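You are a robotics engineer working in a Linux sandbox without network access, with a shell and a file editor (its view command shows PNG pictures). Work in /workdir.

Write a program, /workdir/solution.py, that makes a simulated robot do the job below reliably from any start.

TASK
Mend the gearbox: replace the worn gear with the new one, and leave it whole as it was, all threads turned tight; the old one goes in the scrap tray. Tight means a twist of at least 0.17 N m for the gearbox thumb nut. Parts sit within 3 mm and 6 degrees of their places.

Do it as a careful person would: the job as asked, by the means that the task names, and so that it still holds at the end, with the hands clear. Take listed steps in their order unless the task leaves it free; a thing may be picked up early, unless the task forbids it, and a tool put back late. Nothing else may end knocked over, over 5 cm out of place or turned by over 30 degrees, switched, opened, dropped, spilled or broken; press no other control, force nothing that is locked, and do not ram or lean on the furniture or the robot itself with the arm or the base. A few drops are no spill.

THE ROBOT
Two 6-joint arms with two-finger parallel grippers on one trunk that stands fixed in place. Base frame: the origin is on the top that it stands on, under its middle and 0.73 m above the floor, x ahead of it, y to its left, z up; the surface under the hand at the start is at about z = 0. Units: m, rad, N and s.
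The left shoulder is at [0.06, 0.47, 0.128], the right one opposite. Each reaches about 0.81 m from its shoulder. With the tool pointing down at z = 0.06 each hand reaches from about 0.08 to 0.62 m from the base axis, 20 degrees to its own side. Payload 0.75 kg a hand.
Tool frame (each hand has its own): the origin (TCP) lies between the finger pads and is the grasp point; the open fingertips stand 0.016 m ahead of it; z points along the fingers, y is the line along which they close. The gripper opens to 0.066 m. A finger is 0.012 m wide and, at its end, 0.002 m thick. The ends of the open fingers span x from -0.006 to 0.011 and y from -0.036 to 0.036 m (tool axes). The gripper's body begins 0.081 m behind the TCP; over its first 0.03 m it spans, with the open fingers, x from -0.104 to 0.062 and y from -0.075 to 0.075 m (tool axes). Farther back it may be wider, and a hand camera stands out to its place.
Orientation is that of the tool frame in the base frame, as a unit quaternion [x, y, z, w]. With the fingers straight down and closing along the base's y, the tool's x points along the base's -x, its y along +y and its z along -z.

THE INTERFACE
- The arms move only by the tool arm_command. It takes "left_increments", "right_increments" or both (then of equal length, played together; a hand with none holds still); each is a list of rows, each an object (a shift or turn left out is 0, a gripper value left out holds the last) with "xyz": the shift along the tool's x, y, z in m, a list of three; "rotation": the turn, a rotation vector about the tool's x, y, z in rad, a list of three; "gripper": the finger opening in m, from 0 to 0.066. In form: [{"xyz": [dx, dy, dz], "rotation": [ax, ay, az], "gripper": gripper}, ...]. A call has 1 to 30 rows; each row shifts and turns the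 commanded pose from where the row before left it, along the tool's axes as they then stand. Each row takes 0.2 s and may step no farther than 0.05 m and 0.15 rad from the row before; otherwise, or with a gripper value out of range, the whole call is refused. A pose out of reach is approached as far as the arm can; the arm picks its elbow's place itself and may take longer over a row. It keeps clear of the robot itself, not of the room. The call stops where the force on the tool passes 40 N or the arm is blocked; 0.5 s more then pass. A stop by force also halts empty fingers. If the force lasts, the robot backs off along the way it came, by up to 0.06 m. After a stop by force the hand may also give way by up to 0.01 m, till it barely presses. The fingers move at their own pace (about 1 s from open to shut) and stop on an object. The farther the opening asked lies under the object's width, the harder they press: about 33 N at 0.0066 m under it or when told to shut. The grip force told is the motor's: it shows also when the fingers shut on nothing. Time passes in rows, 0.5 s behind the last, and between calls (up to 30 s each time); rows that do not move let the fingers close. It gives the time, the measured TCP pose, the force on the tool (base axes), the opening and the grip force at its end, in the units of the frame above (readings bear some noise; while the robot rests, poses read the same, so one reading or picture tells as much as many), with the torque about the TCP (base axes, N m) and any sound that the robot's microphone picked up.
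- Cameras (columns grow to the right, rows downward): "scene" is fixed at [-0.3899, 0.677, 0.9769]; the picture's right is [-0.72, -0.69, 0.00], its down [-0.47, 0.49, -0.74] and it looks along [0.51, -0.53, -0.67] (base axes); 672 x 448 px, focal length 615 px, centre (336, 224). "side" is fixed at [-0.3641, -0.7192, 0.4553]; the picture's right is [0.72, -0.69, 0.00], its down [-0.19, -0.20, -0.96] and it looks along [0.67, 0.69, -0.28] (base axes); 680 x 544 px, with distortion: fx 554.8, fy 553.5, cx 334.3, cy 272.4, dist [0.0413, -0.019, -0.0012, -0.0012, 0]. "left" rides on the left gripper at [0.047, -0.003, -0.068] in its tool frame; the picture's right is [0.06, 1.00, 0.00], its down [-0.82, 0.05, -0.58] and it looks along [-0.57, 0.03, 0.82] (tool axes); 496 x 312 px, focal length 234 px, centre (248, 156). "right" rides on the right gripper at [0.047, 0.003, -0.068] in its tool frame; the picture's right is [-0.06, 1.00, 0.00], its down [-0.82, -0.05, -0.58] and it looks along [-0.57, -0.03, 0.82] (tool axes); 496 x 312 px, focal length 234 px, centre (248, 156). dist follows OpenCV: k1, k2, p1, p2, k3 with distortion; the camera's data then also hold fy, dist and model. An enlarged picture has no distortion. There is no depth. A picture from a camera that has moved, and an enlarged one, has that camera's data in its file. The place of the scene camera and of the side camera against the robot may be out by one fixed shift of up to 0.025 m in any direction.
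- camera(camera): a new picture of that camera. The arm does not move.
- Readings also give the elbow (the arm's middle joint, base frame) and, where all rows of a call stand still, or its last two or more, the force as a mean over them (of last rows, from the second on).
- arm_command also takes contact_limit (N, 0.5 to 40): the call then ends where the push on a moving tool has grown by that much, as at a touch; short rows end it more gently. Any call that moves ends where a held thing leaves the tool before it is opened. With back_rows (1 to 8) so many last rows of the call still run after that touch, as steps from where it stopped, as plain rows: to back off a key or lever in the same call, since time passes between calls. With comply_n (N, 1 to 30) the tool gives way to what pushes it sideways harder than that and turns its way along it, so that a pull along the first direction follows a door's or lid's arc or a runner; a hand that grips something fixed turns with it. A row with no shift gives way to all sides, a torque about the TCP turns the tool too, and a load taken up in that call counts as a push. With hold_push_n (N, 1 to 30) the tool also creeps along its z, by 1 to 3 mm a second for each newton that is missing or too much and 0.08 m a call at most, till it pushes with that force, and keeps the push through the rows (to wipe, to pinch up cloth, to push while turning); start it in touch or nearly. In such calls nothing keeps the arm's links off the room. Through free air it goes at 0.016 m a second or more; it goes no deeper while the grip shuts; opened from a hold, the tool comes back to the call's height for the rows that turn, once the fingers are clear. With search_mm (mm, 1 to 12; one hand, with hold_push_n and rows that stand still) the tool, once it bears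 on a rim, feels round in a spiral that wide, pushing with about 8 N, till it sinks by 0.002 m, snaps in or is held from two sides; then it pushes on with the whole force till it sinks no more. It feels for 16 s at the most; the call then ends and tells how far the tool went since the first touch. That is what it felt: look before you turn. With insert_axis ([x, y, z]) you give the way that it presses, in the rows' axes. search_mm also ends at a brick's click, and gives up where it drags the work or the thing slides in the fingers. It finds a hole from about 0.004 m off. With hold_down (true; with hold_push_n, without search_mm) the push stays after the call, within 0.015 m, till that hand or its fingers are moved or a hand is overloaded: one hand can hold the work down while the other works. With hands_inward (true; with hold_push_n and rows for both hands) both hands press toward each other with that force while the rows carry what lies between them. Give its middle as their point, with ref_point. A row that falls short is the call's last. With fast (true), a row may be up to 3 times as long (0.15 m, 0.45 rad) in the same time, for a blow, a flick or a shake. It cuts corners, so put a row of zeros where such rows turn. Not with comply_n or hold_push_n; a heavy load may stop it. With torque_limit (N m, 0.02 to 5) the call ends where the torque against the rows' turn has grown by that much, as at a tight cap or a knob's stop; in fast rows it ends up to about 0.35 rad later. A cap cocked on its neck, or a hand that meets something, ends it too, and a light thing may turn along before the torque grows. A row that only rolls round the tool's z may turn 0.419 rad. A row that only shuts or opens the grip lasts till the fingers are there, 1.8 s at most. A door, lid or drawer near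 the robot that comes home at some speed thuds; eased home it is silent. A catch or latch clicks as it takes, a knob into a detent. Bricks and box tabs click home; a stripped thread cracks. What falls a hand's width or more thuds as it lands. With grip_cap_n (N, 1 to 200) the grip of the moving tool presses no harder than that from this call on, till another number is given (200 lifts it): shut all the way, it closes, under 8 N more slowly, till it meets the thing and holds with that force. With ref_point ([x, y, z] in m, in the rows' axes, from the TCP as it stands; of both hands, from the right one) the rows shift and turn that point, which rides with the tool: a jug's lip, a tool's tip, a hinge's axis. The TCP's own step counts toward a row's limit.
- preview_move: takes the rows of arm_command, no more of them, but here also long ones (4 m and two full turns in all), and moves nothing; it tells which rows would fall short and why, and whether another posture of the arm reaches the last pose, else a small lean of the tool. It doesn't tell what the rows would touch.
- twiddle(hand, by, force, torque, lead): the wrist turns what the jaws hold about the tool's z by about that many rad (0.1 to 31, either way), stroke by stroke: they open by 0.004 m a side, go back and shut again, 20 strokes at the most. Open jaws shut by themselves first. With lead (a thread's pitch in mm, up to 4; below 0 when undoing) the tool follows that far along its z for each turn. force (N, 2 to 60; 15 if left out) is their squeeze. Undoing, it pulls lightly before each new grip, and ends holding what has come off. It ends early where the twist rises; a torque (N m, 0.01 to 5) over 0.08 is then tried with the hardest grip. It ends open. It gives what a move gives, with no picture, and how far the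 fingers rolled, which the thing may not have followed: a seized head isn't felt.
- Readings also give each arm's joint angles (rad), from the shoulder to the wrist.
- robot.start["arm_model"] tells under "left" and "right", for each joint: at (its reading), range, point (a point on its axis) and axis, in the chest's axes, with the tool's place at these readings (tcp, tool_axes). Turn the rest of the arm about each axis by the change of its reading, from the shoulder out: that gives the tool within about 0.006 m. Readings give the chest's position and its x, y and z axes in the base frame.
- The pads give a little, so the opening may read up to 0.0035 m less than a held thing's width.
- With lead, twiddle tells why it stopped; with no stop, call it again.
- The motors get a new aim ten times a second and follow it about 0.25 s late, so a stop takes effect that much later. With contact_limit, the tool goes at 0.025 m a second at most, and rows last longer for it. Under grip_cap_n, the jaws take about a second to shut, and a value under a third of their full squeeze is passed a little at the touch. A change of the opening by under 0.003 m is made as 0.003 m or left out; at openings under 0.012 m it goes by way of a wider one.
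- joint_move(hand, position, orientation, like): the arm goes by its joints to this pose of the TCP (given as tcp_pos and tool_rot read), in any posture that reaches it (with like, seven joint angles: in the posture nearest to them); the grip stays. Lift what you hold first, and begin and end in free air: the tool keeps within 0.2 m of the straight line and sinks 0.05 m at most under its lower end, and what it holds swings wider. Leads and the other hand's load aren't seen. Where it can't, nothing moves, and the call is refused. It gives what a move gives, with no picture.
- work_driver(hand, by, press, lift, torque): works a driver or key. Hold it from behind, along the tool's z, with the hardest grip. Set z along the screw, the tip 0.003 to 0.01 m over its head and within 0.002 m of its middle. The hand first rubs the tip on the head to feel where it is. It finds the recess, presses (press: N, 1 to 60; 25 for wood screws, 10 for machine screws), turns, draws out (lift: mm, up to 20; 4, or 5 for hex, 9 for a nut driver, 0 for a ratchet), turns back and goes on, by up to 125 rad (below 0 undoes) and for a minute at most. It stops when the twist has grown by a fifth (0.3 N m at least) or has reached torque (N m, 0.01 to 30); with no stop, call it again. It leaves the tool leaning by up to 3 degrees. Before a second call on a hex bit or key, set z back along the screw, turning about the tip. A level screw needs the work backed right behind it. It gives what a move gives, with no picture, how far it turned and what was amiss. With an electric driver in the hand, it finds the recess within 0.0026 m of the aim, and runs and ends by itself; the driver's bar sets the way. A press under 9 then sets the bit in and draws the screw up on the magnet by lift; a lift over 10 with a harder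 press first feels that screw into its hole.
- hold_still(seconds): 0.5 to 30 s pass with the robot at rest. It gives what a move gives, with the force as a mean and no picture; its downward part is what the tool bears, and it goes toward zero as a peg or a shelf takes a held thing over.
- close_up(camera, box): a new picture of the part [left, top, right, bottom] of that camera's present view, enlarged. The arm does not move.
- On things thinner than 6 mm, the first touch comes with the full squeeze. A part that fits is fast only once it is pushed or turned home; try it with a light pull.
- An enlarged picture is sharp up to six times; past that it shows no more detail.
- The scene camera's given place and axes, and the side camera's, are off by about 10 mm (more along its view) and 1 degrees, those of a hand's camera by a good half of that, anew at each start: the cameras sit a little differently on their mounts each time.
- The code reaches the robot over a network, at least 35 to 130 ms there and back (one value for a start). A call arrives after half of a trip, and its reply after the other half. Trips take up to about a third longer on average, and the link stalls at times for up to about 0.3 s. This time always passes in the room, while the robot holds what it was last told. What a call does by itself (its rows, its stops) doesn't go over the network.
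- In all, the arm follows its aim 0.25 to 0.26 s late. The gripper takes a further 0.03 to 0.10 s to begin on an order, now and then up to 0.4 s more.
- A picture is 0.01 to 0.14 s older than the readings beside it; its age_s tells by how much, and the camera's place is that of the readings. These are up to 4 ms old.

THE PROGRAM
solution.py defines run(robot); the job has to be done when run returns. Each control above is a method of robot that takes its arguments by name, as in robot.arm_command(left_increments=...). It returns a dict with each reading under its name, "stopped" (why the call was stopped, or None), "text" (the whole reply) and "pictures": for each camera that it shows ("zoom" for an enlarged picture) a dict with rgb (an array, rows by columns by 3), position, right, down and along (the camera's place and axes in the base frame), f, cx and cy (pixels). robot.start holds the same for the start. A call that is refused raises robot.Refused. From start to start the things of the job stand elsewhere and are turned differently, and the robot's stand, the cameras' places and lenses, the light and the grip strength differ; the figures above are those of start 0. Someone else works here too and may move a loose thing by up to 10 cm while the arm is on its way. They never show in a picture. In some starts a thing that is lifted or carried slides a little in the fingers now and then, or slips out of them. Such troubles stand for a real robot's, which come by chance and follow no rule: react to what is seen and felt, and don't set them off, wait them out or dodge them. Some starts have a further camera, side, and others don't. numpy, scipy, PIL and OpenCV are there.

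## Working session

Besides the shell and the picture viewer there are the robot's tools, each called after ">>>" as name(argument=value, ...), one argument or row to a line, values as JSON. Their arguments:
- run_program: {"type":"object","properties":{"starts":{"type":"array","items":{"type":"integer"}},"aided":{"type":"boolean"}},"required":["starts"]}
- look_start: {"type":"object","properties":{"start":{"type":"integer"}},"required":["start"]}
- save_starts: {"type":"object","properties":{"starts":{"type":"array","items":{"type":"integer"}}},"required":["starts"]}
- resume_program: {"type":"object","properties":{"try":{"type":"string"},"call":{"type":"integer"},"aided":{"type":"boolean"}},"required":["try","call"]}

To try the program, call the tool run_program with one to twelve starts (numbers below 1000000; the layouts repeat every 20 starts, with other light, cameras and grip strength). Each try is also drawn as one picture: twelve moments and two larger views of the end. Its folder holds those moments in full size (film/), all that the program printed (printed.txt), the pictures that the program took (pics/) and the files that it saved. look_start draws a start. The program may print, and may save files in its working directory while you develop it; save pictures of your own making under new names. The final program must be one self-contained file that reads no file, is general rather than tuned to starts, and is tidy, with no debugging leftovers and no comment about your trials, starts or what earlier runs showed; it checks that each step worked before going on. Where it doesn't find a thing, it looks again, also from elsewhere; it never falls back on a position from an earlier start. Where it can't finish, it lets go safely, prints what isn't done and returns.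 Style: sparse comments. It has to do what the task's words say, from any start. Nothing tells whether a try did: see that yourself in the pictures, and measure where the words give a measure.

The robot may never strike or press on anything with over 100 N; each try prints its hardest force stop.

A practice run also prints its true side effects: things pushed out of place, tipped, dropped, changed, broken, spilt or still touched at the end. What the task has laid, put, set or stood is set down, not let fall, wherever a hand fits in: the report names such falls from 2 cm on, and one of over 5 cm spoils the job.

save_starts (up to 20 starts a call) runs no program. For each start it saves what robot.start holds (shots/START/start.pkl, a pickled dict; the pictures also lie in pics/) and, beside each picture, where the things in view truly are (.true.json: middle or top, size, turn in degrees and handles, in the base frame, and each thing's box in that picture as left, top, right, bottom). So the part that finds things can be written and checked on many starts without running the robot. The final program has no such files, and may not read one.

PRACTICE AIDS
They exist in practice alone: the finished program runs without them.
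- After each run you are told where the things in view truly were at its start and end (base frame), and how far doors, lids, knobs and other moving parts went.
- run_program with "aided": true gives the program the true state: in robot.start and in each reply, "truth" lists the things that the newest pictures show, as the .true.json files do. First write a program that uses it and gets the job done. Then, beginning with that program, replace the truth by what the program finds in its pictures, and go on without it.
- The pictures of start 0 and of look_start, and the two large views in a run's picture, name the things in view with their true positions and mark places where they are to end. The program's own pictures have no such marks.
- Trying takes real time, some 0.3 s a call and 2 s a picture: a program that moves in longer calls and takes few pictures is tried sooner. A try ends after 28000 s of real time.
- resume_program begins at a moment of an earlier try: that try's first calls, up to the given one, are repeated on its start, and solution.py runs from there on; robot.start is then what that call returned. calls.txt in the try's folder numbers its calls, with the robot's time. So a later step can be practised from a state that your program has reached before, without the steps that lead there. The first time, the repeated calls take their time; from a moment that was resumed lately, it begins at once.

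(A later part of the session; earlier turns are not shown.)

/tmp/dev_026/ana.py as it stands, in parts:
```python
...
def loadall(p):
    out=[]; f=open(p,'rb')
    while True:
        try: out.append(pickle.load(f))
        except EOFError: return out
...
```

```bash
cd /workdir; python3 dev/summ.py 028 | cut -c1-170; for s in 162 167; do echo == $s; grep -v -E "went|settle" runs/028_start$s/log.txt | grep -B9 -A9 -E "TROUBLE.*(force|gearbox is)" | cut -c1-200; done
```

```text
## 028_start130 0 37 148 247 276 301 329 400 433 460 634
   9 PULL 5.7 height 5.13 seen 11.21 [ 1.3 -1.1 0.1]
   9 TIGHTENED friction 0.02 twist 0.26 8 False 33.1
   10 ENTER thumb nut 6.7 [-2. -3.1 1.2]
   10 TIGHTENED friction 0.02 twist 0.28 10 False 32.7
## 028_start148 0 85 186 296 319 341 376 411 445 472 605
   9 TIGHTENED friction -0.00 twist 0.30 9 False 33.9
   10 NUT 3.29 seen 4.55
   10 TIGHTENED friction 0.01 twist 0.28 9 False 33.3
## 028_start160 0 35 135 232 261 286 313 377 405 436 555
   6 SEAT new gear [0. 2.3 1.1] 0.6 [-2.4 9.6 -0.5]
   9 TIGHTENED friction 0.02 twist 0.28 8 False 32.7
   10 TIGHTENED friction 0.01 twist 0.26 6 False 33.2
## 028_start161 0 35 142 241 264 286 319 355 392 422 561
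   9 TIGHTENED friction 0.01 twist 0.26 11 False 32.5
   10 TIGHTENED friction 0.03 twist 0.26 5 False 32.7
## 028_start162 0 106 213 301 325 348 372 413 442 472 597
   0 TROUBLE 65.3 the gearbox is not where it was
   9 TIGHTENED friction 0.01 twist 0.27 9 False 33.3
   10 TIGHTENED friction 0.00 twist 0.26 10 False 33.3
## 028_start163 0 40 141 246 271 296 331 365 396 471 610
   8 TROUBLE 399.5 the bridge is not where it was
   8 ENTER bridge 16.1 [2.8 6.1 8.6]
   8 ENTER bridge 15.9 [2.2 4.6 7. ]
   8 ENTER bridge 15.8 [0.6 2.3 8.4]
   9 TIGHTENED friction -0.01 twist 0.26 9 False 33.2
   10 TIGHTENED friction 0.02 twist 0.26 9 False 33.1
## 028_start164 0 67 177 286 315 341 367 478 514 545 666
   2 PULL 2.1 height 6.43 seen 7.39 [-1.1 -1.4 -0.9]
   6 ENTER new gear 34.9 [ 1.2 -5.5 10.1]
   6 HOLD new gear [ 3. -0.3 -0.3] 7.7
   6 ENTER new gear 35.6 [ 1.3 -3. 7.6]
   6 HOLD new gear [ 4. -0.3 -0.6] 11.2
   6 TROUBLE 449.8 the new gear slid in the fingers
   9 TIGHTENED friction 0.02 twist 0.26 9 False 33.4
   10 TIGHTENED friction 0.03 twist 0.28 11 False 33.1
## 028_start165 0 30 133 244 268 289 323 379 428 458 591
   6 TROUBLE 331.4 the new gear is not where it was
   7 ENTER middle gear 36.0 [-0.5 0.9 6.3]
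   9 HOLD thumb nut [0.1 0.1 1.8] 0.3
   9 TIGHTENED friction 0.03 twist 0.27 10 False 33.2
   10 TIGHTENED friction 0.03 twist 0.30 9 False 33.1
## 028_start166 0 41 154 256 278 301 371 407 446 479 630
   9 NUT 5.13 seen 3.79
   9 TIGHTENED friction 0.04 twist 0.26 9 False 33.0
   10 TIGHTENED friction 0.01 twist 0.27 9 False 32.6
## 028_start167 0 42 153 249 272 297 323 364 416 458 624
   7 TROUBLE 368.0 the middle gear is not where it was
   9 ENTER thumb nut 6.6 [ 1.5 -2.7 8.1]
   9  STOP 491.0 stopped in row 13 (left hand): the force on the tool passed its limit at 40 N (the readings are from after the stop); the commanded pose i
   9 TROUBLE 491.0 stopped in row 13 (left hand): the force on the tool passed its limit at 40 N (the readings are from after the stop)
   9 TIGHTENED friction 0.00 twist 0.27 8 False 33.5
   10 TIGHTENED friction 0.04 twist 0.26 13 True 33.3
## 028_start169 0 46 146 248 269 294 330 370 403 431 560
   9 TIGHTENED friction 0.00 twist 0.27 9 False 33.5
   10 NUT 1.45 seen 2.73
   10 TIGHTENED friction 0.01 twist 0.26 9 False 32.6
## 028_start171 0 56 150 244 265 291 321 353 386 416 545
   9 TIGHTENED friction 0.01 twist 0.27 10 False 33.0
   10 TIGHTENED friction -0.01 twist 0.27 8 False 32.7
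== 162
candidates new gear [([0.146, 0.022, 0.009], 0.7), ([0.146, 0.002, 0.009], 0.67), ([0.222, -0.052, 0.009], 0.63)]
 look 029 l 50.8 0.44 23 surprise [-1.7 -2.1  1.7  0.   0.1 -0.2] at [118.3 249.  180.2] G [ 171.1 -110.9   -1.1] m [-0.4 -0.1 -0.  -0. ]
candidates new gear [([0.262, 0.136, 0.009], 0.68), ([0.282, 0.135, 0.009], 0.65), ([0.363, 0.187, 0.009], 0.62)]
 look 032 r 58.5 0.50 87 surprise [ 1.2 -0.7  0.6 -0.2 -0.2 -0.1] at [122.2  -0.4 178.8] G [ 170.4 -110.3   -0.9] m [-0.3  0.  -0.  -0. ]
candidates new gear [([0.234, -0.039, 0.009], 0.72), ([0.358, 0.099, 0.009], 0.69), ([0.314, 0.145, 0.009], 0.68)]
 look 034 r 61.6 0.55 88 surprise [-0.4 -0.1 -0.1  0.3  0.8  0.2] at [ 130.3 -140.3  178.8] G [ 170.7 -110.8   -0.7] m [-0.5 -0.  -0.  -0. ]
candidates new gear [([0.229, -0.037, 0.009], 0.8), ([0.232, -0.057, 0.009], 0.67), ([0.338, -0.356, 0.009], 0.63)]
 see  035_new r 61.6 0.06 4 col 0.84 moved [ 0.7 -1.2 -2.2  1.3 -1.2 -0.3] at [229.5 -38.3  11.2] tilt 1.8 [([0.267, -0.354, 0.015], 16)]
 look 037 r 65.3 0.34 34 surprise [-1.5  0.6  0.3 -0.3 -0.9 -0.3] at [147.6  20.3 179.7] G [ 170.9 -111.4   -0.6] m [-0.6 -0.  -0.  -0.1]
TROUBLE 65.3 the gearbox is not where it was
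scene gearbox [ 0.1394 -0.1193] 0.6432579880436
hand gearbox [ 0.1695 -0.1114] 0.5818951108022035
 look 042 r 71.7 0.66 282 surprise [-1.1  0.2  0.5 -0.1 -0.5  0. ] at [   1.9 -115.9  180.5] G [ 169.5 -111.4   -0.5] m [-0.6 -0.  -0.  -0.1]
candidates new gear [([0.346, -0.016, 0.009], 0.87), ([0.356, -0.066, 0.009], 0.84), ([0.348, -0.096, 0.009], 0.84)]
 look 045 r 77.6 0.52 92 surprise [ 0.5 -0.2 -0.2 -0.1  0.2 -0.1] at [117.5   3.2 180.5] G [ 170.3 -111.5   -0.5] m [-0.6 -0.  -0.  -0.1]
candidates new gear [([0.233, -0.039, 0.009], 0.71), ([0.359, 0.1, 0.009], 0.69), ([0.297, 0.108, 0.009], 0.68)]
 look 047 r 79.8 0.54 124 surprise [-0.   1.4  0.1 -0.4  0.1  0.1] at [121.1 -41.2 177.5] G [ 170.2 -111.4   -0.4] m [-0.6 -0.  -0.1 -0.1]
candidates new gear [([0.226, -0.04, 0.009], 0.73), ([0.141, 0.011, 0.009], 0.71), ([0.354, 0.094, 0.009], 0.71)]
 look 049 r 82.0 0.64 181 surprise [-0.3 -0.1 -0.7  0.2 -0.   0. ] at [111.7 -70.1 181.3] G [ 170.2 -111.6   -0.5] m [-0.6 -0.1 -0.1 -0.1]
== 167
 see  286_thumb l 470.0 0.38 73 col 1.00 moved [ 0.3  0.1  0.1  0.   0.4 -0.3] at [278.8  13.2   6.9] tilt 0.4 [([0.276, 0.015, 0.018], 0), ([0.268, -0.222, 0.018], 0)]
GRIP thumb nut 472.7 0.0228 [  0.7   1.   -0.4 -10.6  -6.2   0.3]
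 look 291 l 477.4 0.69 218 surprise [-0.9  1.   2.   0.1  0.2  0. ] at [  0.2  89.3 121.8] G [ 178.2 -114.1    0.4] m [0.9 0.1 0.  0. ]
 see  291_thumb l 477.4 0.53 67 col 0.99 moved [ 0.2  0.1  0.4  0.  -0.1  0.1] at [177.2 -24.5 104.5] tilt 0.4 [([0.175, -0.024, 0.114], 0), ([0.268, -0.222, 0.018], 0)]
HOLD thumb nut [-0.3  0.1  0.8] 0.7
 look 294 l 482.0 0.80 97 surprise [ 0.6  0.7 -0.7  0.4  1.   0.1] at [  1.3  87.2 114. ] G [ 178.2 -114.5    0.4] m [0.9 0.1 0.  0.1]
 see  294_thumb l 482.0 0.51 65 col 1.00 moved [ 0.  -0.1 -0.1  0.2  1.3  0.3] at [178.8 -26.7  94.3] tilt 1.3 [([0.177, -0.026, 0.104], 0), ([0.268, -0.222, 0.018], 0)]
ENTER thumb nut 6.6 [ 1.5 -2.7  8.1]
    STOP 491.0 stopped in row 13 (left hand): the force on the tool passed its limit at 40 N (the readings are from after the stop); the commanded pose is now the measured one
TROUBLE 491.0 stopped in row 13 (left hand): the force on the tool passed its limit at 40 N (the readings are from after the stop)
 look 304 r 503.5 0.85 81 surprise [-1.1  1.  -0.7 -0.  -0.1  0.4] at [ -0.9  85.3 129.9] G [ 178.2 -114.7    0.4] m [1.1 0.2 0.1 0.1]
 look 306 r 506.0 0.76 144 surprise [-0.2  0.3 -0.2 -0.1 -0.3  0.4] at [ -3.   85.6 128.3] G [ 178.1 -114.7    0.3] m [1.1 0.2 0.1 0.1]
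 look 310 r 511.0 0.71 124 surprise [ 0.5  0.   0.3 -0.2 -0.   0. ] at [ -1.1  88.7 104.8] G [ 178.1 -114.7    0.2] m [1.1 0.2 0.1 0.1]
 see  310_thumb r 511.0 0.56 108 col 0.99 moved [ 0.1 -0.5  0.5 -0.1  0.  -1.7] at [177.4 -26.3  86.5] tilt 0.1 [([0.177, -0.027, 0.095], 0), ([0.268, -0.223, 0.018], 0)]
NUT 6.05 seen 5.51
STROKE 523.3 True 0.0228 -2.876 [-0.09, -0.16, 0.0]
STROKE 537.5 True 0.0226 -2.879 [0.19, -0.16, 0.01]
 look 326 r 541.5 0.72 124 surprise [ 0.2  0.3  0.1 -0.1  0.   0.1] at [ -0.9  87.2 103.9] G [ 178.1 -114.7    0.2] m [1.1 0.1 0.1 0.1]
 see  326_thumb r 541.5 0.55 106 col 0.99 moved [-0.1 -0.4  0.4 -0.1  0.  -0.4] at [177.4 -26.5  84.8] tilt 0.1 [([0.176, -0.028, 0.094], 0), ([0.268, -0.223, 0.018], 0)]
```

```bash
cd /workdir; grep -v -E "went" runs/028_start163/log.txt | sed -n '/STEP 8/,/STEP 9/p' | cut -c1-190; grep -v -E "went" runs/028_start164/log.txt | sed -n '/STEP 6/,/STEP 7/p' | cut -c1-190
```

```text
=== STEP 8 fit the bridge call 232 clock 396.4 real 698
 see  234_bridge r 399.5 0.00 0 col 0.00 moved [ 0.1 -0.3  0.1 -0.   0.   0.2] at [324.7 -92.9   8.9] tilt 0.0 [([0.384, -0.099, 0.013], 0)]
TROUBLE 399.5 the bridge is not where it was
candidates bridge [([0.085, 0.079, 0.009], 0.98), ([0.248, 0.23, 0.009], 0.98), ([0.085, 0.1, 0.009], 0.92)]
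 look 239 r 407.0 0.70 124 surprise [-2.2 -1.7  0.2  0.   0.4 -0.1] at [  39.  -172.4  180. ] G [222.9 -13.3  -0.8] m [ 1.   0.1  0.1 -0. ]
candidates bridge [([0.378, -0.099, 0.009], 1.27), ([0.378, -0.071, 0.009], 1.08), ([0.378, -0.12, 0.009], 1.0)]
 see  239_bridge r 407.0 0.60 141 col 1.00 moved [-0.2 -1.4 -2.2 -0.3  0.6 -0.3] at [379.5 -99.9  11.2] tilt 0.6 [([0.384, -0.099, 0.013], 0)]
 see  241_bridge r 411.4 0.71 107 col 0.75 moved [-0.6 -1.7  2.1 -0.  -0.4 -0.3] at [381.3 -99.3   9.1] tilt 0.4 [([0.384, -0.099, 0.013], 0)]
 see  243_bridge r 414.0 0.70 107 col 0.75 moved [ 0.3 -0.1 -0.4  0.2 -0.3  0.1] at [381.4 -99.7   9.4] tilt 0.4 [([0.384, -0.099, 0.013], 0)]
    settle right [-0.9 -1.9 -5.4 -0.2  0.1 -0.2]
    settle right [-0.9 -1.5 -2.4 -0.3  0.4 -0.3]
    settle right [ 0.7  0.2  0.3  0.3 -0.   0.3]
    settle right [ 0.4 -0.2  0.3  0.3  0.1  0. ]
GRIP bridge 419.4 0.0274 [-0.6  0.8  0.5  0.8  1.3  1.5]
 look 250 r 424.8 0.80 52 surprise [ 0.6  1.2 -0.3 -0.2 -0.2 -0.1] at [ -1.4 -19.3 118.3] G [223.7 -13.2  -0.4] m [ 1.   0.1  0.1 -0. ]
 see  250_bridge r 424.8 0.74 106 col 0.75 moved [ 0.2 -0.1 -0.3  0.  -0.4  0.2] at [223.4 -15.2 103.4] tilt 0.5 [([0.225, -0.016, 0.107], 1)]
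HOLD bridge [ 0.8 -0.1 -0.7] 0.5
 look 252 r 426.9 0.79 53 surprise [ 0.   0.8  0.1 -0.1 -0.2 -0. ] at [  1.3 -17.3 107.4] G [223.9 -13.3  -0.3] m [ 1.   0.1  0.1 -0. ]
 see  252_bridge r 426.9 0.80 114 col 0.75 moved [-0.  -0.  -0.   0.1  0.   0. ] at [225.4 -13.2  92.8] tilt 0.4 [([0.227, -0.014, 0.096], 1)]
    settle right [-1.5 -0.1  0.2  0.2  0.3 -0.1]
    settle right [ 0.1  1.5  3.3  0.2 -0.  -0. ]
    settle right [ 0.1  1.2  2.3  0.4 -0.   0.1]
    settle right [-0.3 -0.9  0.8 -0.2  0.  -0. ]
    settle right [-0.6 -1.3  1.3 -0.3  0.1  0.1]
    settle right [-0.1 -0.1  1.   0.1 -0.   0.1]
ENTER bridge 16.1 [2.8 6.1 8.6]
 look 261 r 438.0 0.83 55 surprise [-0.2  0.4 -0.1  0.  -0.1 -0. ] at [ -0.1 -18.1 122.6] G [223.9 -13.3  -0.3] m [ 1.   0.1  0.1 -0. ]
 see  261_bridge r 438.0 0.72 102 col 0.75 moved [ 0.  -0.   0.3  0.   0.8  0. ] at [223.8 -14.3 107.5] tilt 1.1 [([0.225, -0.015, 0.111], 1)]
HOLD bridge [ 0.8 -0.1 -0.5] 0.4
 look 263 r 440.3 0.79 53 surprise [-0.   0.4 -0.3 -0.1 -0.2  0. ] at [  1.  -14.8 110.1] G [223.9 -13.4  -0.2] m [ 1.   0.1  0.1 -0. ]
 see  263_bridge r 440.3 0.79 113 col 0.75 moved [ 0.1 -0.  -0.  -0.   0.  -0. ] at [225.1 -10.8  95.4] tilt 0.6 [([0.227, -0.012, 0.099], 1)]
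    settle right [-1.2 -2.6 -2.4 -0.5  0.1 -0.1]
    settle right [-0.8 -1.6 -0.5 -0.4 -0.  -0. ]
    settle right [-0.3 -0.2 -0.3  0.  -0.1 -0. ]
 look 266 r 443.4 0.80 54 surprise [-0.4  0.4  0.1 -0.  -0.3  0. ] at [  0.3 -17.  108. ] G [223.9 -13.4  -0.3] m [ 1.   0.1  0.1 -0. ]
 see  266_bridge r 443.4 0.81 115 col 0.75 moved [ 0.  0.  0.  0. -0. -0.] at [224.2 -13.1  93.3] tilt 0.0 [([0.226, -0.014, 0.097], 0)]
    settle right [-0.2 -0.3 -0.3  0.  -0.  -0.1]
ENTER bridge 15.9 [2.2 4.6 7. ]
 look 270 r 448.9 0.82 53 surprise [-0.4  0.  -0.2 -0.1 -0.1 -0.1] at [  0.  -17.5 120.2] G [224.  -13.4  -0.3] m [ 1.   0.1  0.1 -0. ]
 see  270_bridge r 448.9 0.73 104 col 0.75 moved [ 0.  -0.   0.2  0.   0.7 -0. ] at [224.  -13.8 105.1] tilt 1.2 [([0.225, -0.015, 0.109], 1)]
HOLD bridge [ 0.9 -0.1 -0.3] 1.1
 look 272 r 450.8 0.79 52 surprise [-0.3  0.4 -0.  -0.  -0.2  0. ] at [  0.7 -14.7 109.7] G [224.1 -13.3  -0.2] m [ 1.   0.1  0.1 -0. ]
 see  272_bridge r 450.8 0.77 110 col 0.75 moved [ 0. -0. -0. -0.  0.  0.] at [224.9 -10.4  95.1] tilt 0.5 [([0.226, -0.011, 0.099], 0)]
    settle right [-0.8 -1.8 -2.1 -0.4  0.2 -0. ]
    settle right [ 0.3 -0.   0.3 -0.1  0.  -0. ]
ENTER bridge 15.8 [0.6 2.3 8.4]
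 look 277 r 457.0 0.81 54 surprise [ 0.  -0.1  0.1  0.  -0.1  0. ] at [  0.1 -20.8 120.9] G [224.2 -13.4  -0.2] m [ 1.   0.1  0.1 -0. ]
 see  277_bridge r 457.0 0.71 101 col 0.75 moved [-0.   0.   0.2 -0.   0.7 -0. ] at [224.3 -16.9 105.9] tilt 1.2 [([0.226, -0.018, 0.11], 1)]
HOLD bridge [ 0.9 -0.1 -0.1] 1.8
 look 279 r 459.2 0.80 56 surprise [-0.   0.1 -0.1 -0.  -0.1  0. ] at [ -0.7 -18.  108.8] G [224.1 -13.3  -0.3] m [ 1.   0.1  0.1 -0. ]
 see  279_bridge r 459.2 0.78 112 col 0.75 moved [ 0.1 -0.  -0.1 -0.   0.   0. ] at [223.4 -13.8  94.1] tilt 0.3 [([0.225, -0.015, 0.098], 0)]
    settle right [ 0.7 -0.6 -1.1 -0.2 -0.2 -0.1]
    settle right [ 0.5  1.3  1.1  0.2 -0.1 -0.1]
    settle right [-0.1  0.8  1.   0.1  0.2  0.2]
    settle right [ 0.1 -0.6 -0.9 -0.2  0.2 -0.1]
    settle right [ 0.1  0.2 -0.5  0.1  0.2 -0. ]
ENTER bridge 8.0 [ 0.9  0.5 -1.7]
 look 286 r 468.3 0.78 55 surprise [ 0.1  0.5  0.1 -0.1  0.1  0. ] at [  0.1 -17.3  88.1] G [224.  -13.3  -0.3] m [ 1.   0.1  0.1 -0. ]
 see  286_bridge r 468.3 0.77 109 col 0.75 moved [ 0.   0.   0.1  0.1  0.3 -0. ] at [224.2 -13.   73.5] tilt 0.1 [([0.226, -0.014, 0.077], 0)]
SEAT bridge [0.1 0.4 0.5] 0.1 [2.6 5.7 4.8]
=== STEP 9 screw the thumb nut on tight call 288 clock 471.6 real 811
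=== STEP 6 fit the new gear call 199 clock 367.6 real 644
 see  202_new r 375.1 0.79 152 col 1.00 moved [-2.7 -1.1  0.5 -0.7 -0.5  0.4] at [ 245.4 -201.     5.5] tilt 14.6 [([0.248, -0.208, 0.014], 14)]
 see  205_new r 378.6 0.73 106 col 1.00 moved [ 1.2 -1.6 -0.2  0.2  0.1  0.4] at [ 247.  -202.2    5.4] tilt 14.4 [([0.248, -0.208, 0.014], 14)]
    settle right [ 0.3  1.  -6.6  0.1 -0.1  0.2]
    settle right [-0.5  0.9 -0.6  0.5 -0.1  0.3]
    settle right [ 0.   0.4 -0.1  0.3 -0.3  0.3]
GRIP new gear 382.3 0.0176 [ 0.2 -0.  -0.  -2.   6.7  1.3]
 see  211_new r 389.6 0.47 58 col 0.81 moved [-0.1 -0.2  0.2  0.  -0.3 -0.1] at [266.3 -11.8  21.5] tilt 0.6 [([0.27, -0.014, 0.031], 1)]
 see  213_new r 391.4 0.65 79 col 0.80 moved [-0.   0.  -0.1 -0.1 -0.2  0. ] at [272.6 -12.    9.5] tilt 0.4 [([0.276, -0.015, 0.019], 0)]
LAY new gear 391.4 [ 0.272 -0.013  0.009] short 0.7 [3.3 4.9 8.5]
 see  216_new r 394.4 0.78 145 col 1.00 moved [ 0.7  0.6 -0.4 -0.1  0.   0. ] at [272.  -12.6  10. ] tilt 0.4 [([0.276, -0.015, 0.019], 0)]
 see  219_new l 405.0 0.81 155 col 1.00 moved [-0.8  1.   1.   0.  -0.5  0.1] at [273.  -13.6   8.9] tilt 0.5 [([0.276, -0.015, 0.019], 0)]
 see  221_new l 407.6 0.76 108 col 1.00 moved [-0.3  0.2  0.1 -0.  -0.6 -0.1] at [273.3 -13.7   8.8] tilt 0.6 [([0.276, -0.015, 0.019], 0)]
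    settle left [ 0.  -0.5 -6.1  0.  -0.  -0. ]
    settle left [-0.4  0.8 -0.7  0.  -0.  -0. ]
    settle left [-0.4  0.6 -0.6  0.  -0.  -0. ]
GRIP new gear 411.6 0.0176 [-0.6  0.6 -0.6 -2.1  2.7 -0.3]
 look 227 l 416.4 0.59 121 surprise [-0.5  0.8  0.9 -0.3 -0.1 -0.1] at [ -2.2  36.4 118. ] G [171.6  36.6   0.2] m [ 1.   0.2 -0.1 -0. ]
 see  228_new l 416.4 0.76 91 col 0.80 moved [ 0.2 -0.2 -0.4 -0.1 -0.6  0. ] at [168.7  74.3  93. ] tilt 0.1 [([0.173, 0.071, 0.103], 1)]
HOLD new gear [ 0.7 -0.2  0.3] 0.7
 look 230 l 418.6 0.56 114 surprise [-0.1 -0.2  0.3 -0.   0.1 -0.1] at [  0.1  34.8 111.5] G [171.6  36.6   0.2] m [ 1.   0.2 -0.1 -0. ]
 see  231_new l 418.6 0.78 93 col 0.80 moved [-0.   0.   0.  -0.1 -0.  -0. ] at [171.5  72.   86. ] tilt 0.7 [([0.175, 0.069, 0.096], 1)]
    settle left [ 0.   0.6 -3.   0.5  0.5  0.2]
    settle left [ 0.4  0.5 -2.8  0.4  0.4 -0.1]
    settle left [-0.5  0.3 -0.3 -0.   0.5  0. ]
    settle left [ 0.5 -0.1 -0.8 -0.2  0.3 -0.1]
    settle left [ 0.   0.1 -0.1 -0.3  0.4 -0. ]
ENTER new gear 34.9 [ 1.2 -5.5 10.1]
 look 239 l 429.2 0.58 118 surprise [-0.   0.8  0.1 -0.2  0.  -0. ] at [ -0.1  33.7 120.6] G [171.6  36.6   0.2] m [ 1.   0.2 -0.1 -0. ]
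 see  240_new l 429.2 0.79 97 col 0.80 moved [ 2.4 -0.1 -0.6  0.3  8.5 -0.5] at [171.1  73.9  95.5] tilt 8.6 [([0.175, 0.07, 0.105], 9)]
HOLD new gear [ 3.  -0.3 -0.3] 7.7
 look 242 l 431.6 0.57 112 surprise [-0.1  1.2 -0.1 -0.2  0.3 -0.1] at [  1.1  35.5 109.5] G [171.7  36.5   0.3] m [ 1.   0.2 -0.1 -0. ]
 see  243_new l 431.6 0.76 93 col 0.80 moved [-0.   0.   0.1  0.1  0.1 -0. ] at [172.2  71.9  83.8] tilt 0.1 [([0.176, 0.069, 0.093], 1)]
    settle left [-0.7  0.6 -0.8  0.1 -0.  -0.1]
    settle left [-0.5 -0.1 -1.  -0.  -0.  -0. ]
    settle left [ 0.1  0.3 -1.   0.  -0.3 -0. ]
ENTER new gear 35.6 [ 1.3 -3.   7.6]
 look 249 l 439.7 0.54 102 surprise [ 0.5  0.5 -0.2 -0.2  0.1  0. ] at [  0.7  36.6 124.5] G [171.7  36.5   0.3] m [ 1.   0.2 -0.1 -0. ]
 see  250_new l 439.7 0.78 93 col 0.79 moved [ 1.  -0.  -0.4  0.1  3.4 -0.5] at [172.3  73.7  99.2] tilt 3.2 [([0.176, 0.07, 0.109], 4)]
HOLD new gear [ 4.  -0.3 -0.6] 11.2
 see  252_new l 444.8 0.71 84 col 0.76 moved [ 0.1 -0.  -0.1  0.   0.2 -0. ] at [272.4 -10.7  27.6] tilt 0.5 [([0.275, -0.014, 0.036], 1)]
 see  254_new l 446.9 0.75 90 col 0.76 moved [-0.2  0.   0.2  0.  -0.3 -0. ] at [273.8 -12.8  10.2] tilt 0.7 [([0.276, -0.016, 0.019], 0)]
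LAY new gear 446.9 [ 0.272 -0.013  0.009] short 1.4 [-1.2  3.4  1. ]
 see  257_new l 449.8 0.80 150 col 1.00 moved [-0.2 -7.2  0.2  0.1 -0.3 -0.9] at [266.6 -13.1  10. ] tilt 0.9 [([0.27, -0.015, 0.019], 0)]
TROUBLE 449.8 the new gear slid in the fingers
 see  261_new l 455.6 0.81 155 col 1.00 moved [-0.9 -0.4  0.   0.1 -0.7  0.3] at [266.2 -13.7  10. ] tilt 0.7 [([0.27, -0.015, 0.019], 0)]
 see  263_new l 458.3 0.72 101 col 1.00 moved [ 0.5  0.1 -0.   0.1 -0.7 -0.2] at [266.3 -13.   10. ] tilt 0.7 [([0.27, -0.015, 0.019], 0)]
    settle left [ 0.1 -0.3 -3.7 -0.2 -0.2 -0.1]
    settle left [-0.2  0.4 -0.6  0.3 -0.1 -0.1]
GRIP new gear 461.0 0.0176 [-0.6  0.3 -0.7  1.4 -5.2 -0.9]
 look 268 l 465.9 0.60 120 surprise [-0.3 -0.2 -0.1 -0.  -0.2 -0. ] at [ -1.3  34.4 125.3] G [171.5  36.5   0.2] m [ 1.   0.2 -0.1 -0. ]
 see  269_new l 465.9 0.79 96 col 0.81 moved [-0.5 -0.2  0.3  0.1 -1.   0. ] at [169.8  70.9  98.8] tilt 1.1 [([0.174, 0.067, 0.108], 0)]
HOLD new gear [ 0.2 -0.2  1. ] 0.8
 look 271 l 468.5 0.54 121 surprise [ 0.6 -1.   0.   0.2  0.1  0.1] at [ -0.   35.9 109.1] G [171.5  36.5   0.2] m [ 1.   0.2 -0.1 -0. ]
 see  272_new l 468.5 0.78 95 col 0.80 moved [-0.  -0.   0.1  0.  -0.  -0. ] at [171.6  72.6  82.6] tilt 0.2 [([0.175, 0.07, 0.092], 1)]
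    settle left [-0.4  0.2  0.4 -0.1  0.1 -0.1]
    settle left [ 0.1 -0.2  0.  -0.2 -0.  -0.1]
ENTER new gear 26.7 [-0.9  1.9 -1.3]
 look 276 l 475.1 0.49 134 surprise [-0.7  1.   0.4  0.   0.  -0.1] at [ 0.7 36.2 69.6] G [171.4  36.7   0.3] m [ 1.   0.2 -0.1 -0. ]
 see  277_new l 475.1 0.74 90 col 0.78 moved [-0.2 -0.   0.   0.1 -0.9 -0.1] at [171.5  73.9  43.2] tilt 0.6 [([0.175, 0.071, 0.053], 0)]
SEAT new gear [-0.1  1.5  0. ] 0.6 [-1.   2.2  4.2]
=== STEP 7 fit the middle gear call 279 clock 478.5 real 806
```

```bash
cd /workdir; sed -n '/STEP 8/,/STEP 9/p' runs/028_start163/log.txt | grep -E "went|ENTER|GRIP|settle" | sed 's/  */ /g' | cut -c1-200 | head -64
```

```text
 went 399.5 12 [-294.8 -86.4 339.1 6.9 -245.6 297.6] short [ 4.3 -13.1 19.2 -6.9 -9.8 2.8] rest [-1.9 -5.6 -4.6 6.9 2. -3.9] play [ 4.3 24.5 2. 1.8 5. 2.4]
 went 403.4 10 [ -0. -64. -142.2 -1.7 206. -6.3] short [ 1.1 8.8 -14.3 -1.9 1.9 -2. ] rest [ 1. -8.9 8.9 3.9 -4. -2.1] play [ 4.2 22.4 3.2 1.3 5.5 2.5]
 went 407.0 8 [ 22.3 -301.5 282.3 -7.9 12.4 -559. ] short [ 2. 17.2 -20.2 -0.5 11.3 -5.5] rest [ 1. -8.9 8.9 3.9 -4. -2.1] play [ 4.2 22.4 3.2 1.3 5.5 2.5]
 went 411.4 12 [-103.8 478.5 -325.5 -3.3 -147.1 658.5] short [-0.7 -4.5 6.7 -4.6 -4.2 2.7] rest [ 2.3 1.7 -5.8 3.7 2.7 -6.7] play [ 4.4 19.4 2.3 1.3 7.2 2.7]
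 went 414.0 7 [ -2. 46.6 47.7 -2.5 -96. 10.7] short [-0.3 -3.6 5.5 0.2 1.7 -0.5] rest [ 2. -1.4 -2.3 1.7 0.7 -4.5] play [ 4.5 18.2 2.5 1. 7.6 2.8]
 settle right [-0.9 -1.9 -5.4 -0.2 0.1 -0.2]
 went 415.6 3 [0. 0. 0. 0. 0. 0.] short [-0.3 0.4 8. -0.7 -4.5 -5.4] rest [ 1.8 -2.8 -0.1 1.8 1.5 -4.8] play [ 4.5 17.7 2.7 1. 7.5 2.8]
 settle right [-0.9 -1.5 -2.4 -0.3 0.4 -0.3]
 went 416.8 3 [0. 0. 0. 0. 0. 0.] short [-0.6 -0.7 -0.2 -0.5 -2.5 5.8] rest [ 1.8 -2.8 4.2 1.5 -0.9 -7.6] play [ 4.5 17.7 3. 1.1 7.8 4.9]
 settle right [ 0.7 0.2 0.3 0.3 -0. 0.3]
 went 417.9 3 [0. 0. 0. 0. 0. 0.] short [-1. -0.4 0.8 0.5 -1.8 1.3] rest [ 1.8 -3.1 4.2 1.4 -2.3 -5.8] play [ 4.5 17.6 3. 1.1 7. 3.9]
 settle right [ 0.4 -0.2 0.3 0.3 0.1 0. ]
GRIP bridge 419.4 0.0274 [-0.6 0.8 0.5 0.8 1.3 1.5]
 went 420.8 4 [-0. -8.5 -7.3 0.2 15.7 -0.3] short [ 0.5 -9.9 -11.3 -3.7 -0.6 -0.7] rest [ 1.8 -3.1 4.2 1.6 -3. -5.2] play [ 4.5 17.6 3. 1.1 7.5 4.2]
 went 424.8 16 [ 383.8 -114.2 -96. -10.8 182.4 -397.8] short [ -4.5 0.1 -15.5 7.4 8.6 6.5] rest [ 1.8 -3.1 4.2 1.6 -3. -5.2] play [ 4.5 17.6 3. 1.1 7.5 4.2]
 went 426.9 4 [ -1.7 7.9 5.3 4.2 -12.6 6.3] short [ 1.1 -2.6 3.1 4.3 -2.4 -1.8] rest [-1.7 -3.1 -4.3 3.7 -0.7 -0.3] play [ 4.4 17.6 2.3 1. 6.6 4.1]
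 settle right [-1.5 -0.1 0.2 0.2 0.3 -0.1]
 went 428.8 3 [0. 0. 0. 0. 0. 0.] short [ 0.2 0.2 -12.9 1.3 10.7 -0.4] rest [-0.9 -3.9 -3. 5.3 -1.2 -1.5] play [ 4.2 17.2 2.4 1.5 6.7 3.8]
 settle right [ 0.1 1.5 3.3 0.2 -0. -0. ]
 went 429.9 3 [0. 0. 0. 0. 0. 0.] short [-0.6 -1.8 -3.9 2.8 0.1 2.4] rest [-0.9 -3.8 -8.9 5.7 -1.2 -1.5] play [ 4.2 17.1 1.8 1.6 6.7 3.8]
 settle right [ 0.1 1.2 2.3 0.4 -0. 0.1]
 went 431.1 3 [0. 0. 0. 0. 0. 0.] short [ 0.1 -1.2 -1.4 -0.3 6.2 -0.5] rest [ -0.9 -3.8 -10.8 6.8 -1.2 -1.5] play [ 4.2 17.1 3.5 1.8 6.7 3.8]
 settle right [-0.3 -0.9 0.8 -0.2 0. -0. ]
 went 432.3 3 [0. 0. 0. 0. 0. 0.] short [-0.1 -2.5 -0.4 0.9 7.6 1.6] rest [ -0.9 -4.2 -11.3 6.7 -1.2 -1.8] play [ 4.2 17.5 3.8 1.8 6.7 3.7]
 settle right [-0.6 -1.3 1.3 -0.3 0.1 0.1]
 went 433.4 3 [0. 0. 0. 0. 0. 0.] short [ 0.2 -2.5 1.1 -0.9 -0.5 0.8] rest [ -0.9 -4.9 -11.3 6.7 2.1 -1.8] play [ 4.2 18. 3.8 1.8 7.7 3.7]
 settle right [-0.1 -0.1 1. 0.1 -0. 0.1]
 went 435.4 7 [ -0. 7.4 21.1 0. -29.5 0.7] short [-0.7 11.8 7.6 1.6 0.8 0. ] rest [ -0.9 -5.6 -11.3 6.7 1.9 -1.4] play [ 4.2 18.5 3.8 1.8 7.6 3.8]
ENTER bridge 16.1 [2.8 6.1 8.6]
 went 436.8 4 [ -0. -4.3 -11.8 0.1 16.1 0.2] short [ 0.4 1.7 -6.3 -0.7 -1.7 -1.3] rest [ -0.9 -5.6 -11.3 6.7 1.9 -1.4] play [ 4.2 18.5 3.8 1.8 7.6 3.8]
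 went 438.0 3 [ 0. 0. 0. -0.4 0. 0. ] short [-0.4 -0.2 0. 2.1 -4.7 -0.2] rest [ -0.9 -5.6 -11.3 6.7 1.9 -1.4] play [ 4.2 18.5 3.8 1.8 7.6 3.8]
 went 440.3 5 [ -2. 0.9 35.4 5.5 -49.3 3.5] short [ 0.7 -0.3 8.5 -1.4 2.1 -2.4] rest [ -0.9 -5.7 -11.2 6.7 1.1 -1.5] play [ 4.2 18.4 3.8 1.8 7.5 3.8]
 settle right [-1.2 -2.6 -2.4 -0.5 0.1 -0.1]
 went 442.2 3 [0. 0. 0. 0. 0. 0.] short [ 0.7 -1.8 4.6 -1.1 2.5 -1.4] rest [-0.4 -5.8 -9.1 6.1 1.7 -2.2] play [ 4.2 18.4 4.5 1.7 7.4 3.5]
 settle right [-0.8 -1.6 -0.5 -0.4 -0. -0. ]
 went 443.4 3 [0. 0. 0. 0. 0. 0.] short [-0.4 -0.2 0.1 1. 1. 0.8] rest [-0.4 -6.4 -6.9 5.6 1.7 -2.8] play [ 4.2 18.9 5.1 1.7 7.4 3.8]
 settle right [-0.3 -0.2 -0.3 0. -0.1 -0. ]
 settle right [-0.2 -0.3 -0.3 0. -0. -0.1]
 went 446.3 8 [ -0. 8.6 24.5 -0. -33.3 0. ] short [-0.7 10.8 8.8 0.7 -4.5 2.9] rest [-0.4 -6.4 -6.9 5.6 2.3 -2.8] play [ 4.2 18.9 5.1 1.7 7.5 3.8]
ENTER bridge 15.9 [2.2 4.6 7. ]
 went 447.7 4 [ -0. -4.5 -12. 0.1 16.5 -0.4] short [-0.3 -5.3 -1.4 2.2 -3.2 -1.7] rest [-0.4 -6.4 -6.9 5.6 2.3 -2.8] play [ 4.2 18.9 5.1 1.7 7.5 3.8]
 went 448.9 3 [-0. 0. 0. 0. 0. 0.] short [-0.1 -3.1 -3.3 2.9 -1.8 0.2] rest [-0.4 -6.4 -6.9 5.6 2.3 -2.8] play [ 4.2 18.9 5.1 1.7 7.5 3.8]
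 went 450.8 4 [ -1.2 0. 20.8 4. -31.2 2.9] short [ 0. 0.3 5.4 0.6 1.5 -0.3] rest [-0.4 -7.4 -7.9 6.9 1.8 -2.7] play [ 4.2 19.6 5.4 1.8 7.4 3.8]
 settle right [-0.8 -1.8 -2.1 -0.4 0.2 -0. ]
 went 452.5 3 [0. 0. 0. 0. 0. 0.] short [-0.3 0.5 -1.5 -0.9 1.7 -0.1] rest [-0.4 -7.4 -6.5 7.1 2.3 -2.8] play [ 4.2 19.6 5.8 1.8 7.3 3.7]
 settle right [ 0.3 -0. 0.3 -0.1 0. -0. ]
 went 454.5 7 [ -0.5 10.5 18.3 0.5 -27.2 0.5] short [-1. 12.2 6.4 0.3 -3.3 3. ] rest [-0.4 -7.4 -7.3 7.1 2.3 -2.8] play [ 4.2 19.6 5.6 1.8 7.3 3.7]
ENTER bridge 15.8 [0.6 2.3 8.4]
 went 455.8 4 [ -0. -4.6 -12. 0.1 16.5 -0.5] short [-0.2 -1.5 -7.5 -0.6 2.8 0.1] rest [-0.4 -7.4 -7.3 7.1 2.3 -2.8] play [ 4.2 19.6 5.6 1.8 7.3 3.7]
 went 457.0 3 [0. 0. 0. 0. 0. 0.] short [ 1.2 0.7 -6.9 2.3 -1.8 1.9] rest [-0.4 -7.4 -7.3 7.1 2.3 -2.8] play [ 4.2 19.6 5.6 1.8 7.3 3.7]
 went 459.2 5 [ 0. 3.1 28.2 4.5 -45.4 3.7] short [-0.1 1.3 1.5 -4. -0.3 -2.3] rest [ 0.2 -7.1 -9.5 8.2 1.7 -2. ] play [ 4.2 19.4 6.6 1.4 7.2 3.9]
 settle right [ 0.7 -0.6 -1.1 -0.2 -0.2 -0.1]
 went 461.0 3 [0. 0. 0. 0. 0. 0.] short [ 0.1 1.2 -6.3 -0.3 1.7 -1.8] rest [ 0.2 -6.6 -9.2 6.9 1.6 -2.8] play [ 4.2 19.9 6.7 1. 7.2 3.7]
 settle right [ 0.5 1.3 1.1 0.2 -0.1 -0.1]
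 went 462.2 3 [0. 0. 0. 0. 0. 0.] short [-1. -0.3 -4.2 3.9 2.7 5.9] rest [ 0.2 -6.2 -9.2 6.8 2.6 -3.6] play [ 4.2 20.1 6.7 1. 7.5 4. ]
 settle right [-0.1 0.8 1. 0.1 0.2 0.2]
 went 463.4 3 [0. 0. 0. 0. 0. 0.] short [-0.4 1.1 2. -0.2 -0.1 -1.6] rest [ 0.2 -6.2 -11.3 6.8 2.6 -1.4] play [ 4.2 20.1 7.4 1. 7.5 3.5]
 settle right [ 0.1 -0.6 -0.9 -0.2 0.2 -0.1]
 went 464.5 3 [0. 0. 0. 0. 0. 0.] short [-0.5 0.1 1.5 1. -3. 0.1] rest [ 0.2 -6.2 -10.5 6.7 2.6 -2. ] play [ 4.2 20.1 7.2 1. 7.5 3.3]
 settle right [ 0.1 0.2 -0.5 0.1 0.2 -0. ]
 went 466.7 8 [ -1.6 10.2 22.9 3.2 -34.2 2.9] short [-1.2 -5.8 9.3 1.3 -3.9 2.2] rest [ 0.2 -6.2 -10.5 7.1 1.2 -2. ] play [ 4.2 20.2 7.2 1. 7.2 3.3]
ENTER bridge 8.0 [ 0.9 0.5 -1.7]
 went 468.3 5 [ -0.5 3.7 20.6 1.5 -24.5 2.6] short [ 0.2 3.9 3.6 -1.4 0.1 0.2] rest [ 0.2 -6.2 -10.5 7.1 1.2 -2. ] play [ 4.2 20.2 7.2 1. 7.2 3.3]
 went 471.6 5 [ -0. -19. -44.5 -0.4 63.4 -2.1] short [-2.4 3. -0.6 -1.2 3. 3. ] rest [ 0.2 -6.2 -10.5 7.1 1.2 -2. ] play [ 4.2 20.2 7.2 1. 7.2 3.3]
```

```bash
cd /workdir; cat > /tmp/s.py <<'E'
import sys
sys.path.insert(0,'/workdir/dev')
from ana import *
rec=loadall('/workdir/runs/028_start167/rec.pkl')
i=[k for k,x in enumerate(rec) if 'passed its limit' in str(x[2].get('stopped'))][0]
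for x in rec[i-6:i+5]:
    if 'clock' not in x[2]: continue
    rows=list(x[1].values())[0]; r=x[2]
    print(x[3],len(rows),r['clock'],r['left_tcp_pos'],r['left_width'],r['left_finger_force'],r['left_contact_force'],r['left_moment'],r['left_joint angles'])
print(rec[i][1]); print(rec[i][2]['text'][-500:])
E
python3 /tmp/s.py; sed -n '/STEP 9/,/STROKE/p' runs/028_start167/log.txt | sed 's/  */ /g' | cut -c1-170 | tail -32 | head -22; grep -h "force on the tool" runs/0{19,24,26,28}*/log.txt | grep STOP | cut -c1-150
```

```text
293 5 482.0 [0.1821, -0.0188, 0.1153] 0.0228 32.9 [2.2, -4.8, 0.9] [0.11, 0.08, -0.03] [1.314, 0.579, 0.0, 1.098, 0.03, 1.506, 2.873]
295 3 483.8 [0.1815, -0.0184, 0.1173] 0.0228 32.9 [-1.9, 9.4, -2.3] [-0.22, -0.02, 0.0] [1.314, 0.592, 0.0, 1.068, 0.031, 1.543, 2.873]
296 3 485.0 [0.1815, -0.0196, 0.1145] 0.0228 33.0 [1.3, -5.9, 2.1] [0.14, 0.1, -0.01] [1.314, 0.599, 0.0, 1.068, 0.031, 1.536, 2.878]
297 3 486.2 [0.1807, -0.0191, 0.1134] 0.0228 32.8 [-1.3, 2.7, -1.1] [0.11, 0.08, 0.02] [1.314, 0.6, 0.0, 1.068, 0.035, 1.539, 2.878]
298 5 487.8 [0.1844, -0.0189, 0.1086] 0.0228 33.1 [1.5, -2.7, 8.1] [0.25, -0.01, 0.0] [1.316, 0.604, 0.0, 1.08, 0.012, 1.522, 2.882]
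299 16 491.0 [0.1811, -0.0202, 0.1075] 0.023 33.3 [0.4, -0.1, -2.2] [-0.03, 0.08, -0.06] [1.323, 0.602, 0.0, 1.084, 0.016, 1.515, -1.051]
300 1 492.0 [0.1804, -0.0204, 0.1075] 0.038 0.0 [0.3, -0.8, -0.4] [-0.05, -0.06, 0.0] [1.321, 0.602, 0.0, 1.084, 0.021, 1.515, -1.051]
301 6 493.8 [0.1802, -0.0197, 0.1374] 0.038 0.0 [2.9, -9.7, 2.9] [0.21, 0.07, 0.0] [1.321, 0.602, 0.0, 0.984, 0.021, 1.628, -1.04]
302 22 498.8 [0.3453, 0.4123, 0.2201] 0.038 0.1 [-3.4, 1.2, -2.5] [0.0, -0.15, 0.01] [0.199, -0.194, 0.0, 1.812, 0.002, 1.571, -0.576]
303 20 503.5 [0.3456, 0.412, 0.2206] 0.038 0.2 [-2.4, 0.3, -0.7] [0.02, -0.13, 0.01] [0.199, -0.192, 0.0, 1.81, 0.002, 1.571, -0.576]
{'left_increments': [{'gripper': 0.0}, {'rotation': [0, 0, np.float64(0.3854053810326005)]}, {'rotation': [0, 0, np.float64(0.3854053810326005)]}, {'rotation': [0, 0, np.float64(0.3854053810326005)]}, {'rotation': [0, 0, np.float64(0.3854053810326005)]}, {'rotation': [0, 0, np.float64(0.3854053810326005)]}, {'rotation': [0, 0, np.float64(0.3854053810326005)]}, {'rotation': [0, 0, np.float64(0.3854053810326005)]}, {'rotation': [0, 0, np.float64(0.3854053810326005)]}, {'rotation': [0, 0, np.float64(0.3854053810326005)]}, {'rotation': [0, 0, np.float64(0.3854053810326005)]}, {'rotation': [0, 0, np.float64(0.3854053810326005)]}, {'rotation': [0, 0, np.float64(0.3854053810326005)]}, {'rotation': [0, 0, np.float64(0.3854053810326005)]}, {'rotation': [0, 0, np.float64(0.3854053810326005)]}, {'rotation': [0, 0, np.float64(0.3854053810326005)]}]}
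 0.0432
right_finger_force: 0.0
right_joint angles: [0.243, -0.19, 0.0, 1.792, -0.023, 1.546, -0.654]
right_elbow: [0.062, -0.47, 0.4339]
left joints allow a turn about the tool's z of: [1.92, -4.014]
chest position: [-0.0, 0.0001, 0.128]
chest axes: [[1.0, 0.0, 0.0], [0.0, 1.0, 0.0], [0.0, 0.0, 1.0]]
stops so far: 1, the hardest at 40 N
stopped in row 13 (left hand): the force on the tool passed its limit at 40 N (the readings are from after the stop); the commanded pose is now the measured one
 went 487.8 5 [ 3.3 2.5 15.5 -8.3 -19. 2.1] short [ 2.9 0.7 10.7 10.9 -9.7 -1.6] rest [-1. 3.3 -8.7 3.7 7.4 -0.3] play [ 2.6 12.7 8.5 14.3 4.8 3. ]
ENTER thumb nut 6.6 [ 1.5 -2.7 8.1]
 STOP 491.0 stopped in row 13 (left hand): the force on the tool passed its limit at 40 N (the readings are from after the stop); the commanded pose is now the measured o
TROUBLE 491.0 stopped in row 13 (left hand): the force on the tool passed its limit at 40 N (the readings are from after the stop)
 went 493.8 6 [ 0. -5.7 -88.6 0. 94.6 1.5] short [-0. -7.3 -8.9 0. 4.4 -9.1] rest [0. 0. 0. 0. 0. 0.] play [ 2.6 12.7 8.5 14.3 4.8 3. ]
 went 498.8 22 [-1087.2 -750.3 756.2 -37.4 -39.8 460.3] short [ 26.2 9. -14.4 -20.5 -4.8 19.3] rest [0. 0. 0. 0. 0. 0.] play [ 2.6 12.7 8.5 14.3 4.8 3. ]
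 went 503.5 20 [1035.8 570.2 -432.8 -4.3 -108.9 -285.8] short [ -3.2 2.6 -10. 6.7 -1.7 3.6] rest [ -0.1 -14.9 7.4 12.3 -1.6 -12.6] play [ 2.4 14.8 5.5 4. 3.4 1.6]
 look 304 r 503.5 0.85 81 surprise [-1.1 1. -0.7 -0. -0.1 0.4] at [ -0.9 85.3 129.9] G [ 178.2 -114.7 0.4] m [1.1 0.2 0.1 0.1]
 look 306 r 506.0 0.76 144 surprise [-0.2 0.3 -0.2 -0.1 -0.3 0.4] at [ -3. 85.6 128.3] G [ 178.1 -114.7 0.3] m [1.1 0.2 0.1 0.1]
 settle right [ 3.1 2.3 1.4 0.6 0.1 -0. ]
 went 507.9 3 [0. 0. 0. 0. 0. 0.] short [ -3.2 3.6 -11.3 -0.1 4.1 -1.2] rest [ -2.7 -13.1 -0.8 15.1 -2.4 -10.5] play [ 2.3 15.2 6. 3.6 3.4 1.7]
 settle right [ 1.9 1.6 1.6 0.2 -0. -0.3]
 went 509.2 3 [0. 0. 0. 0. 0. 0.] short [ 1.1 2.7 -0.6 -0. 0.6 -1.1] rest [ -5. -10.7 -9.5 15. 0.1 -11.1] play [ 2.8 15.9 6.5 3.6 2.2 1.7]
 settle right [-0.5 0.2 -1.1 -0.1 0.1 -0. ]
 went 511.0 6 [ 0.4 17.1 42.9 0.5 -57.8 -1. ] short [-2. -2. 0.6 -2. 1.2 2.6] rest [ -4.5 -9.6 -9.8 15. 0.3 -11.7] play [ 2.7 16.3 6.5 3.6 2.4 1.9]
 look 310 r 511.0 0.71 124 surprise [ 0.5 0. 0.3 -0.2 -0. 0. ] at [ -1.1 88.7 104.8] G [ 178.1 -114.7 0.2] m [1.1 0.2 0.1 0.1]
 see 310_thumb r 511.0 0.56 108 col 0.99 moved [ 0.1 -0.5 0.5 -0.1 0. -1.7] at [177.4 -26.3 86.5] tilt 0.1 [([0.177, -0.027, 0.095], 0), ([0.268, -0.223, 0.018], 0)]
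NUT 6.05 seen 5.51
 settle right [ 0.6 -0.6 0.6 0.1 -0.1 0. ]
 went 513.2 3 [0. 0. 0. 0. 0. 0.] short [ 0.7 -1.8 7.5 -0.9 -5.1 1.7] rest [ -5.4 -10.1 -9.5 14.1 0.6 -10.7] play [ 2.1 16.1 6.7 3.4 2.3 1.6]
 settle right [-0.4 -1. -1.4 0.1 0.1 0.2]
 went 514.5 3 [0. 0. 0. 0. 0. 0.] short [ 2. -3.3 6.7 -1.5 4.5 2.1] rest [ -5.4 -11. -9.5 13.8 -2.3 -10.1] play [ 2.1 17. 6.7 3.5 1.5 1.5]
    STOP 491.0 stopped in row 13 (left hand): the force on the tool passed its limit at 40 N (the readings are from after the stop); the commanded pos
```

View /workdir/runs/028_start148/film.png

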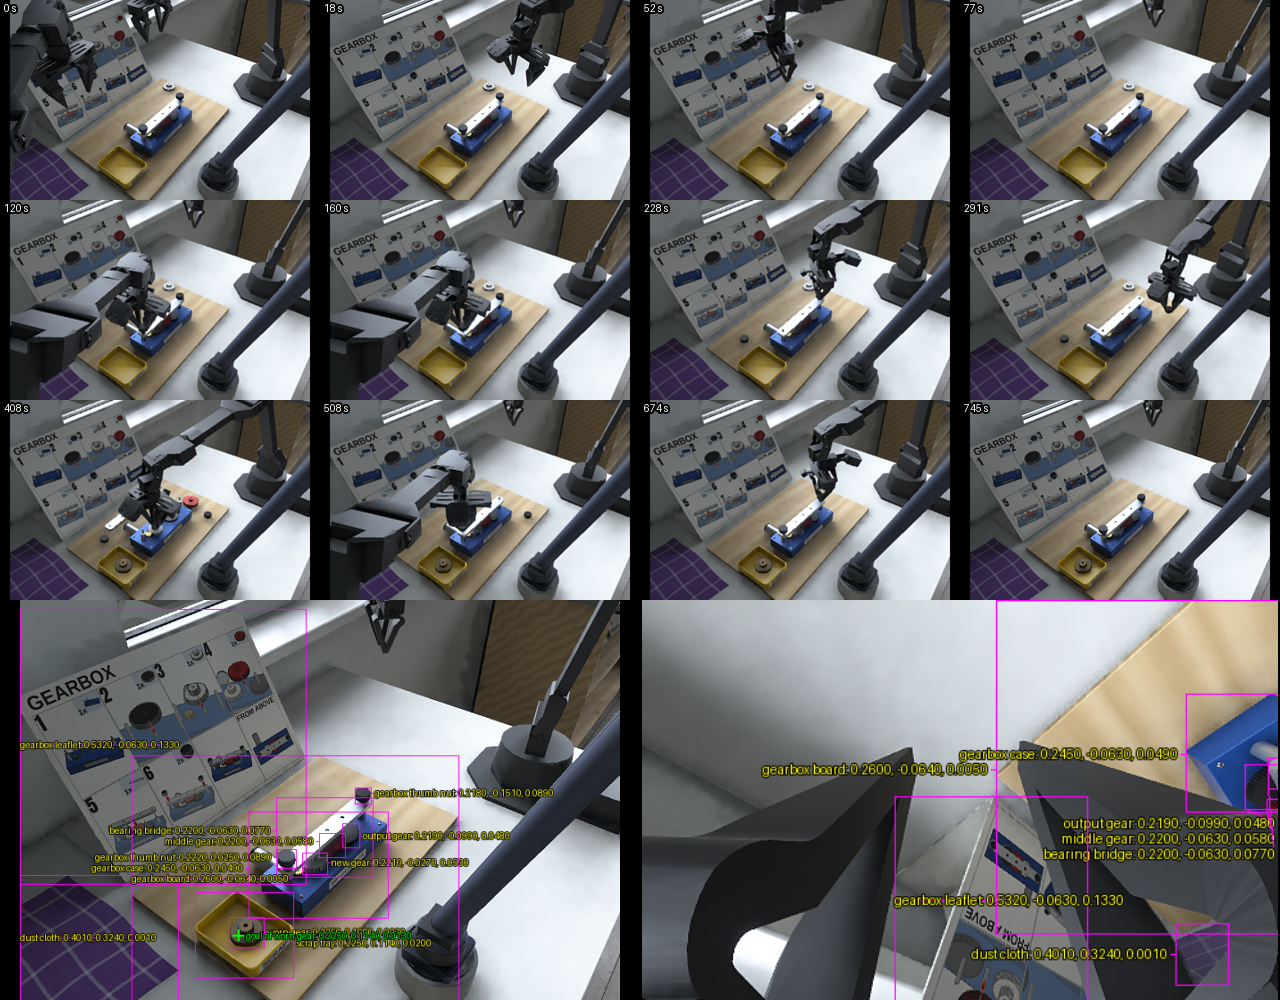

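```bash
cd /workdir; ls runs/028_start148 runs/028_start148/film; cat runs/028_start148/pics/$(ls runs/028_start148/pics | grep true | tail -1) | head -c 2500
```

```text
runs/028_start148:
calls.txt
cp_0.pkl
cp_1.pkl
cp_10.pkl
cp_2.pkl
cp_3.pkl
cp_4.pkl
cp_5.pkl
cp_6.pkl
cp_7.pkl
cp_8.pkl
cp_9.pkl
film
film.png
log.txt
pics
printed.txt
rec.pkl
seen
solution.py

runs/028_start148/film:
00_0s.png
01_18s.png
02_52s.png
03_77s.png
04_120s.png
05_160s.png
06_228s.png
07_291s.png
08_408s.png
09_508s.png
10_674s.png
11_745s.pngcat: runs/028_start148/pics/: Is a directory
```

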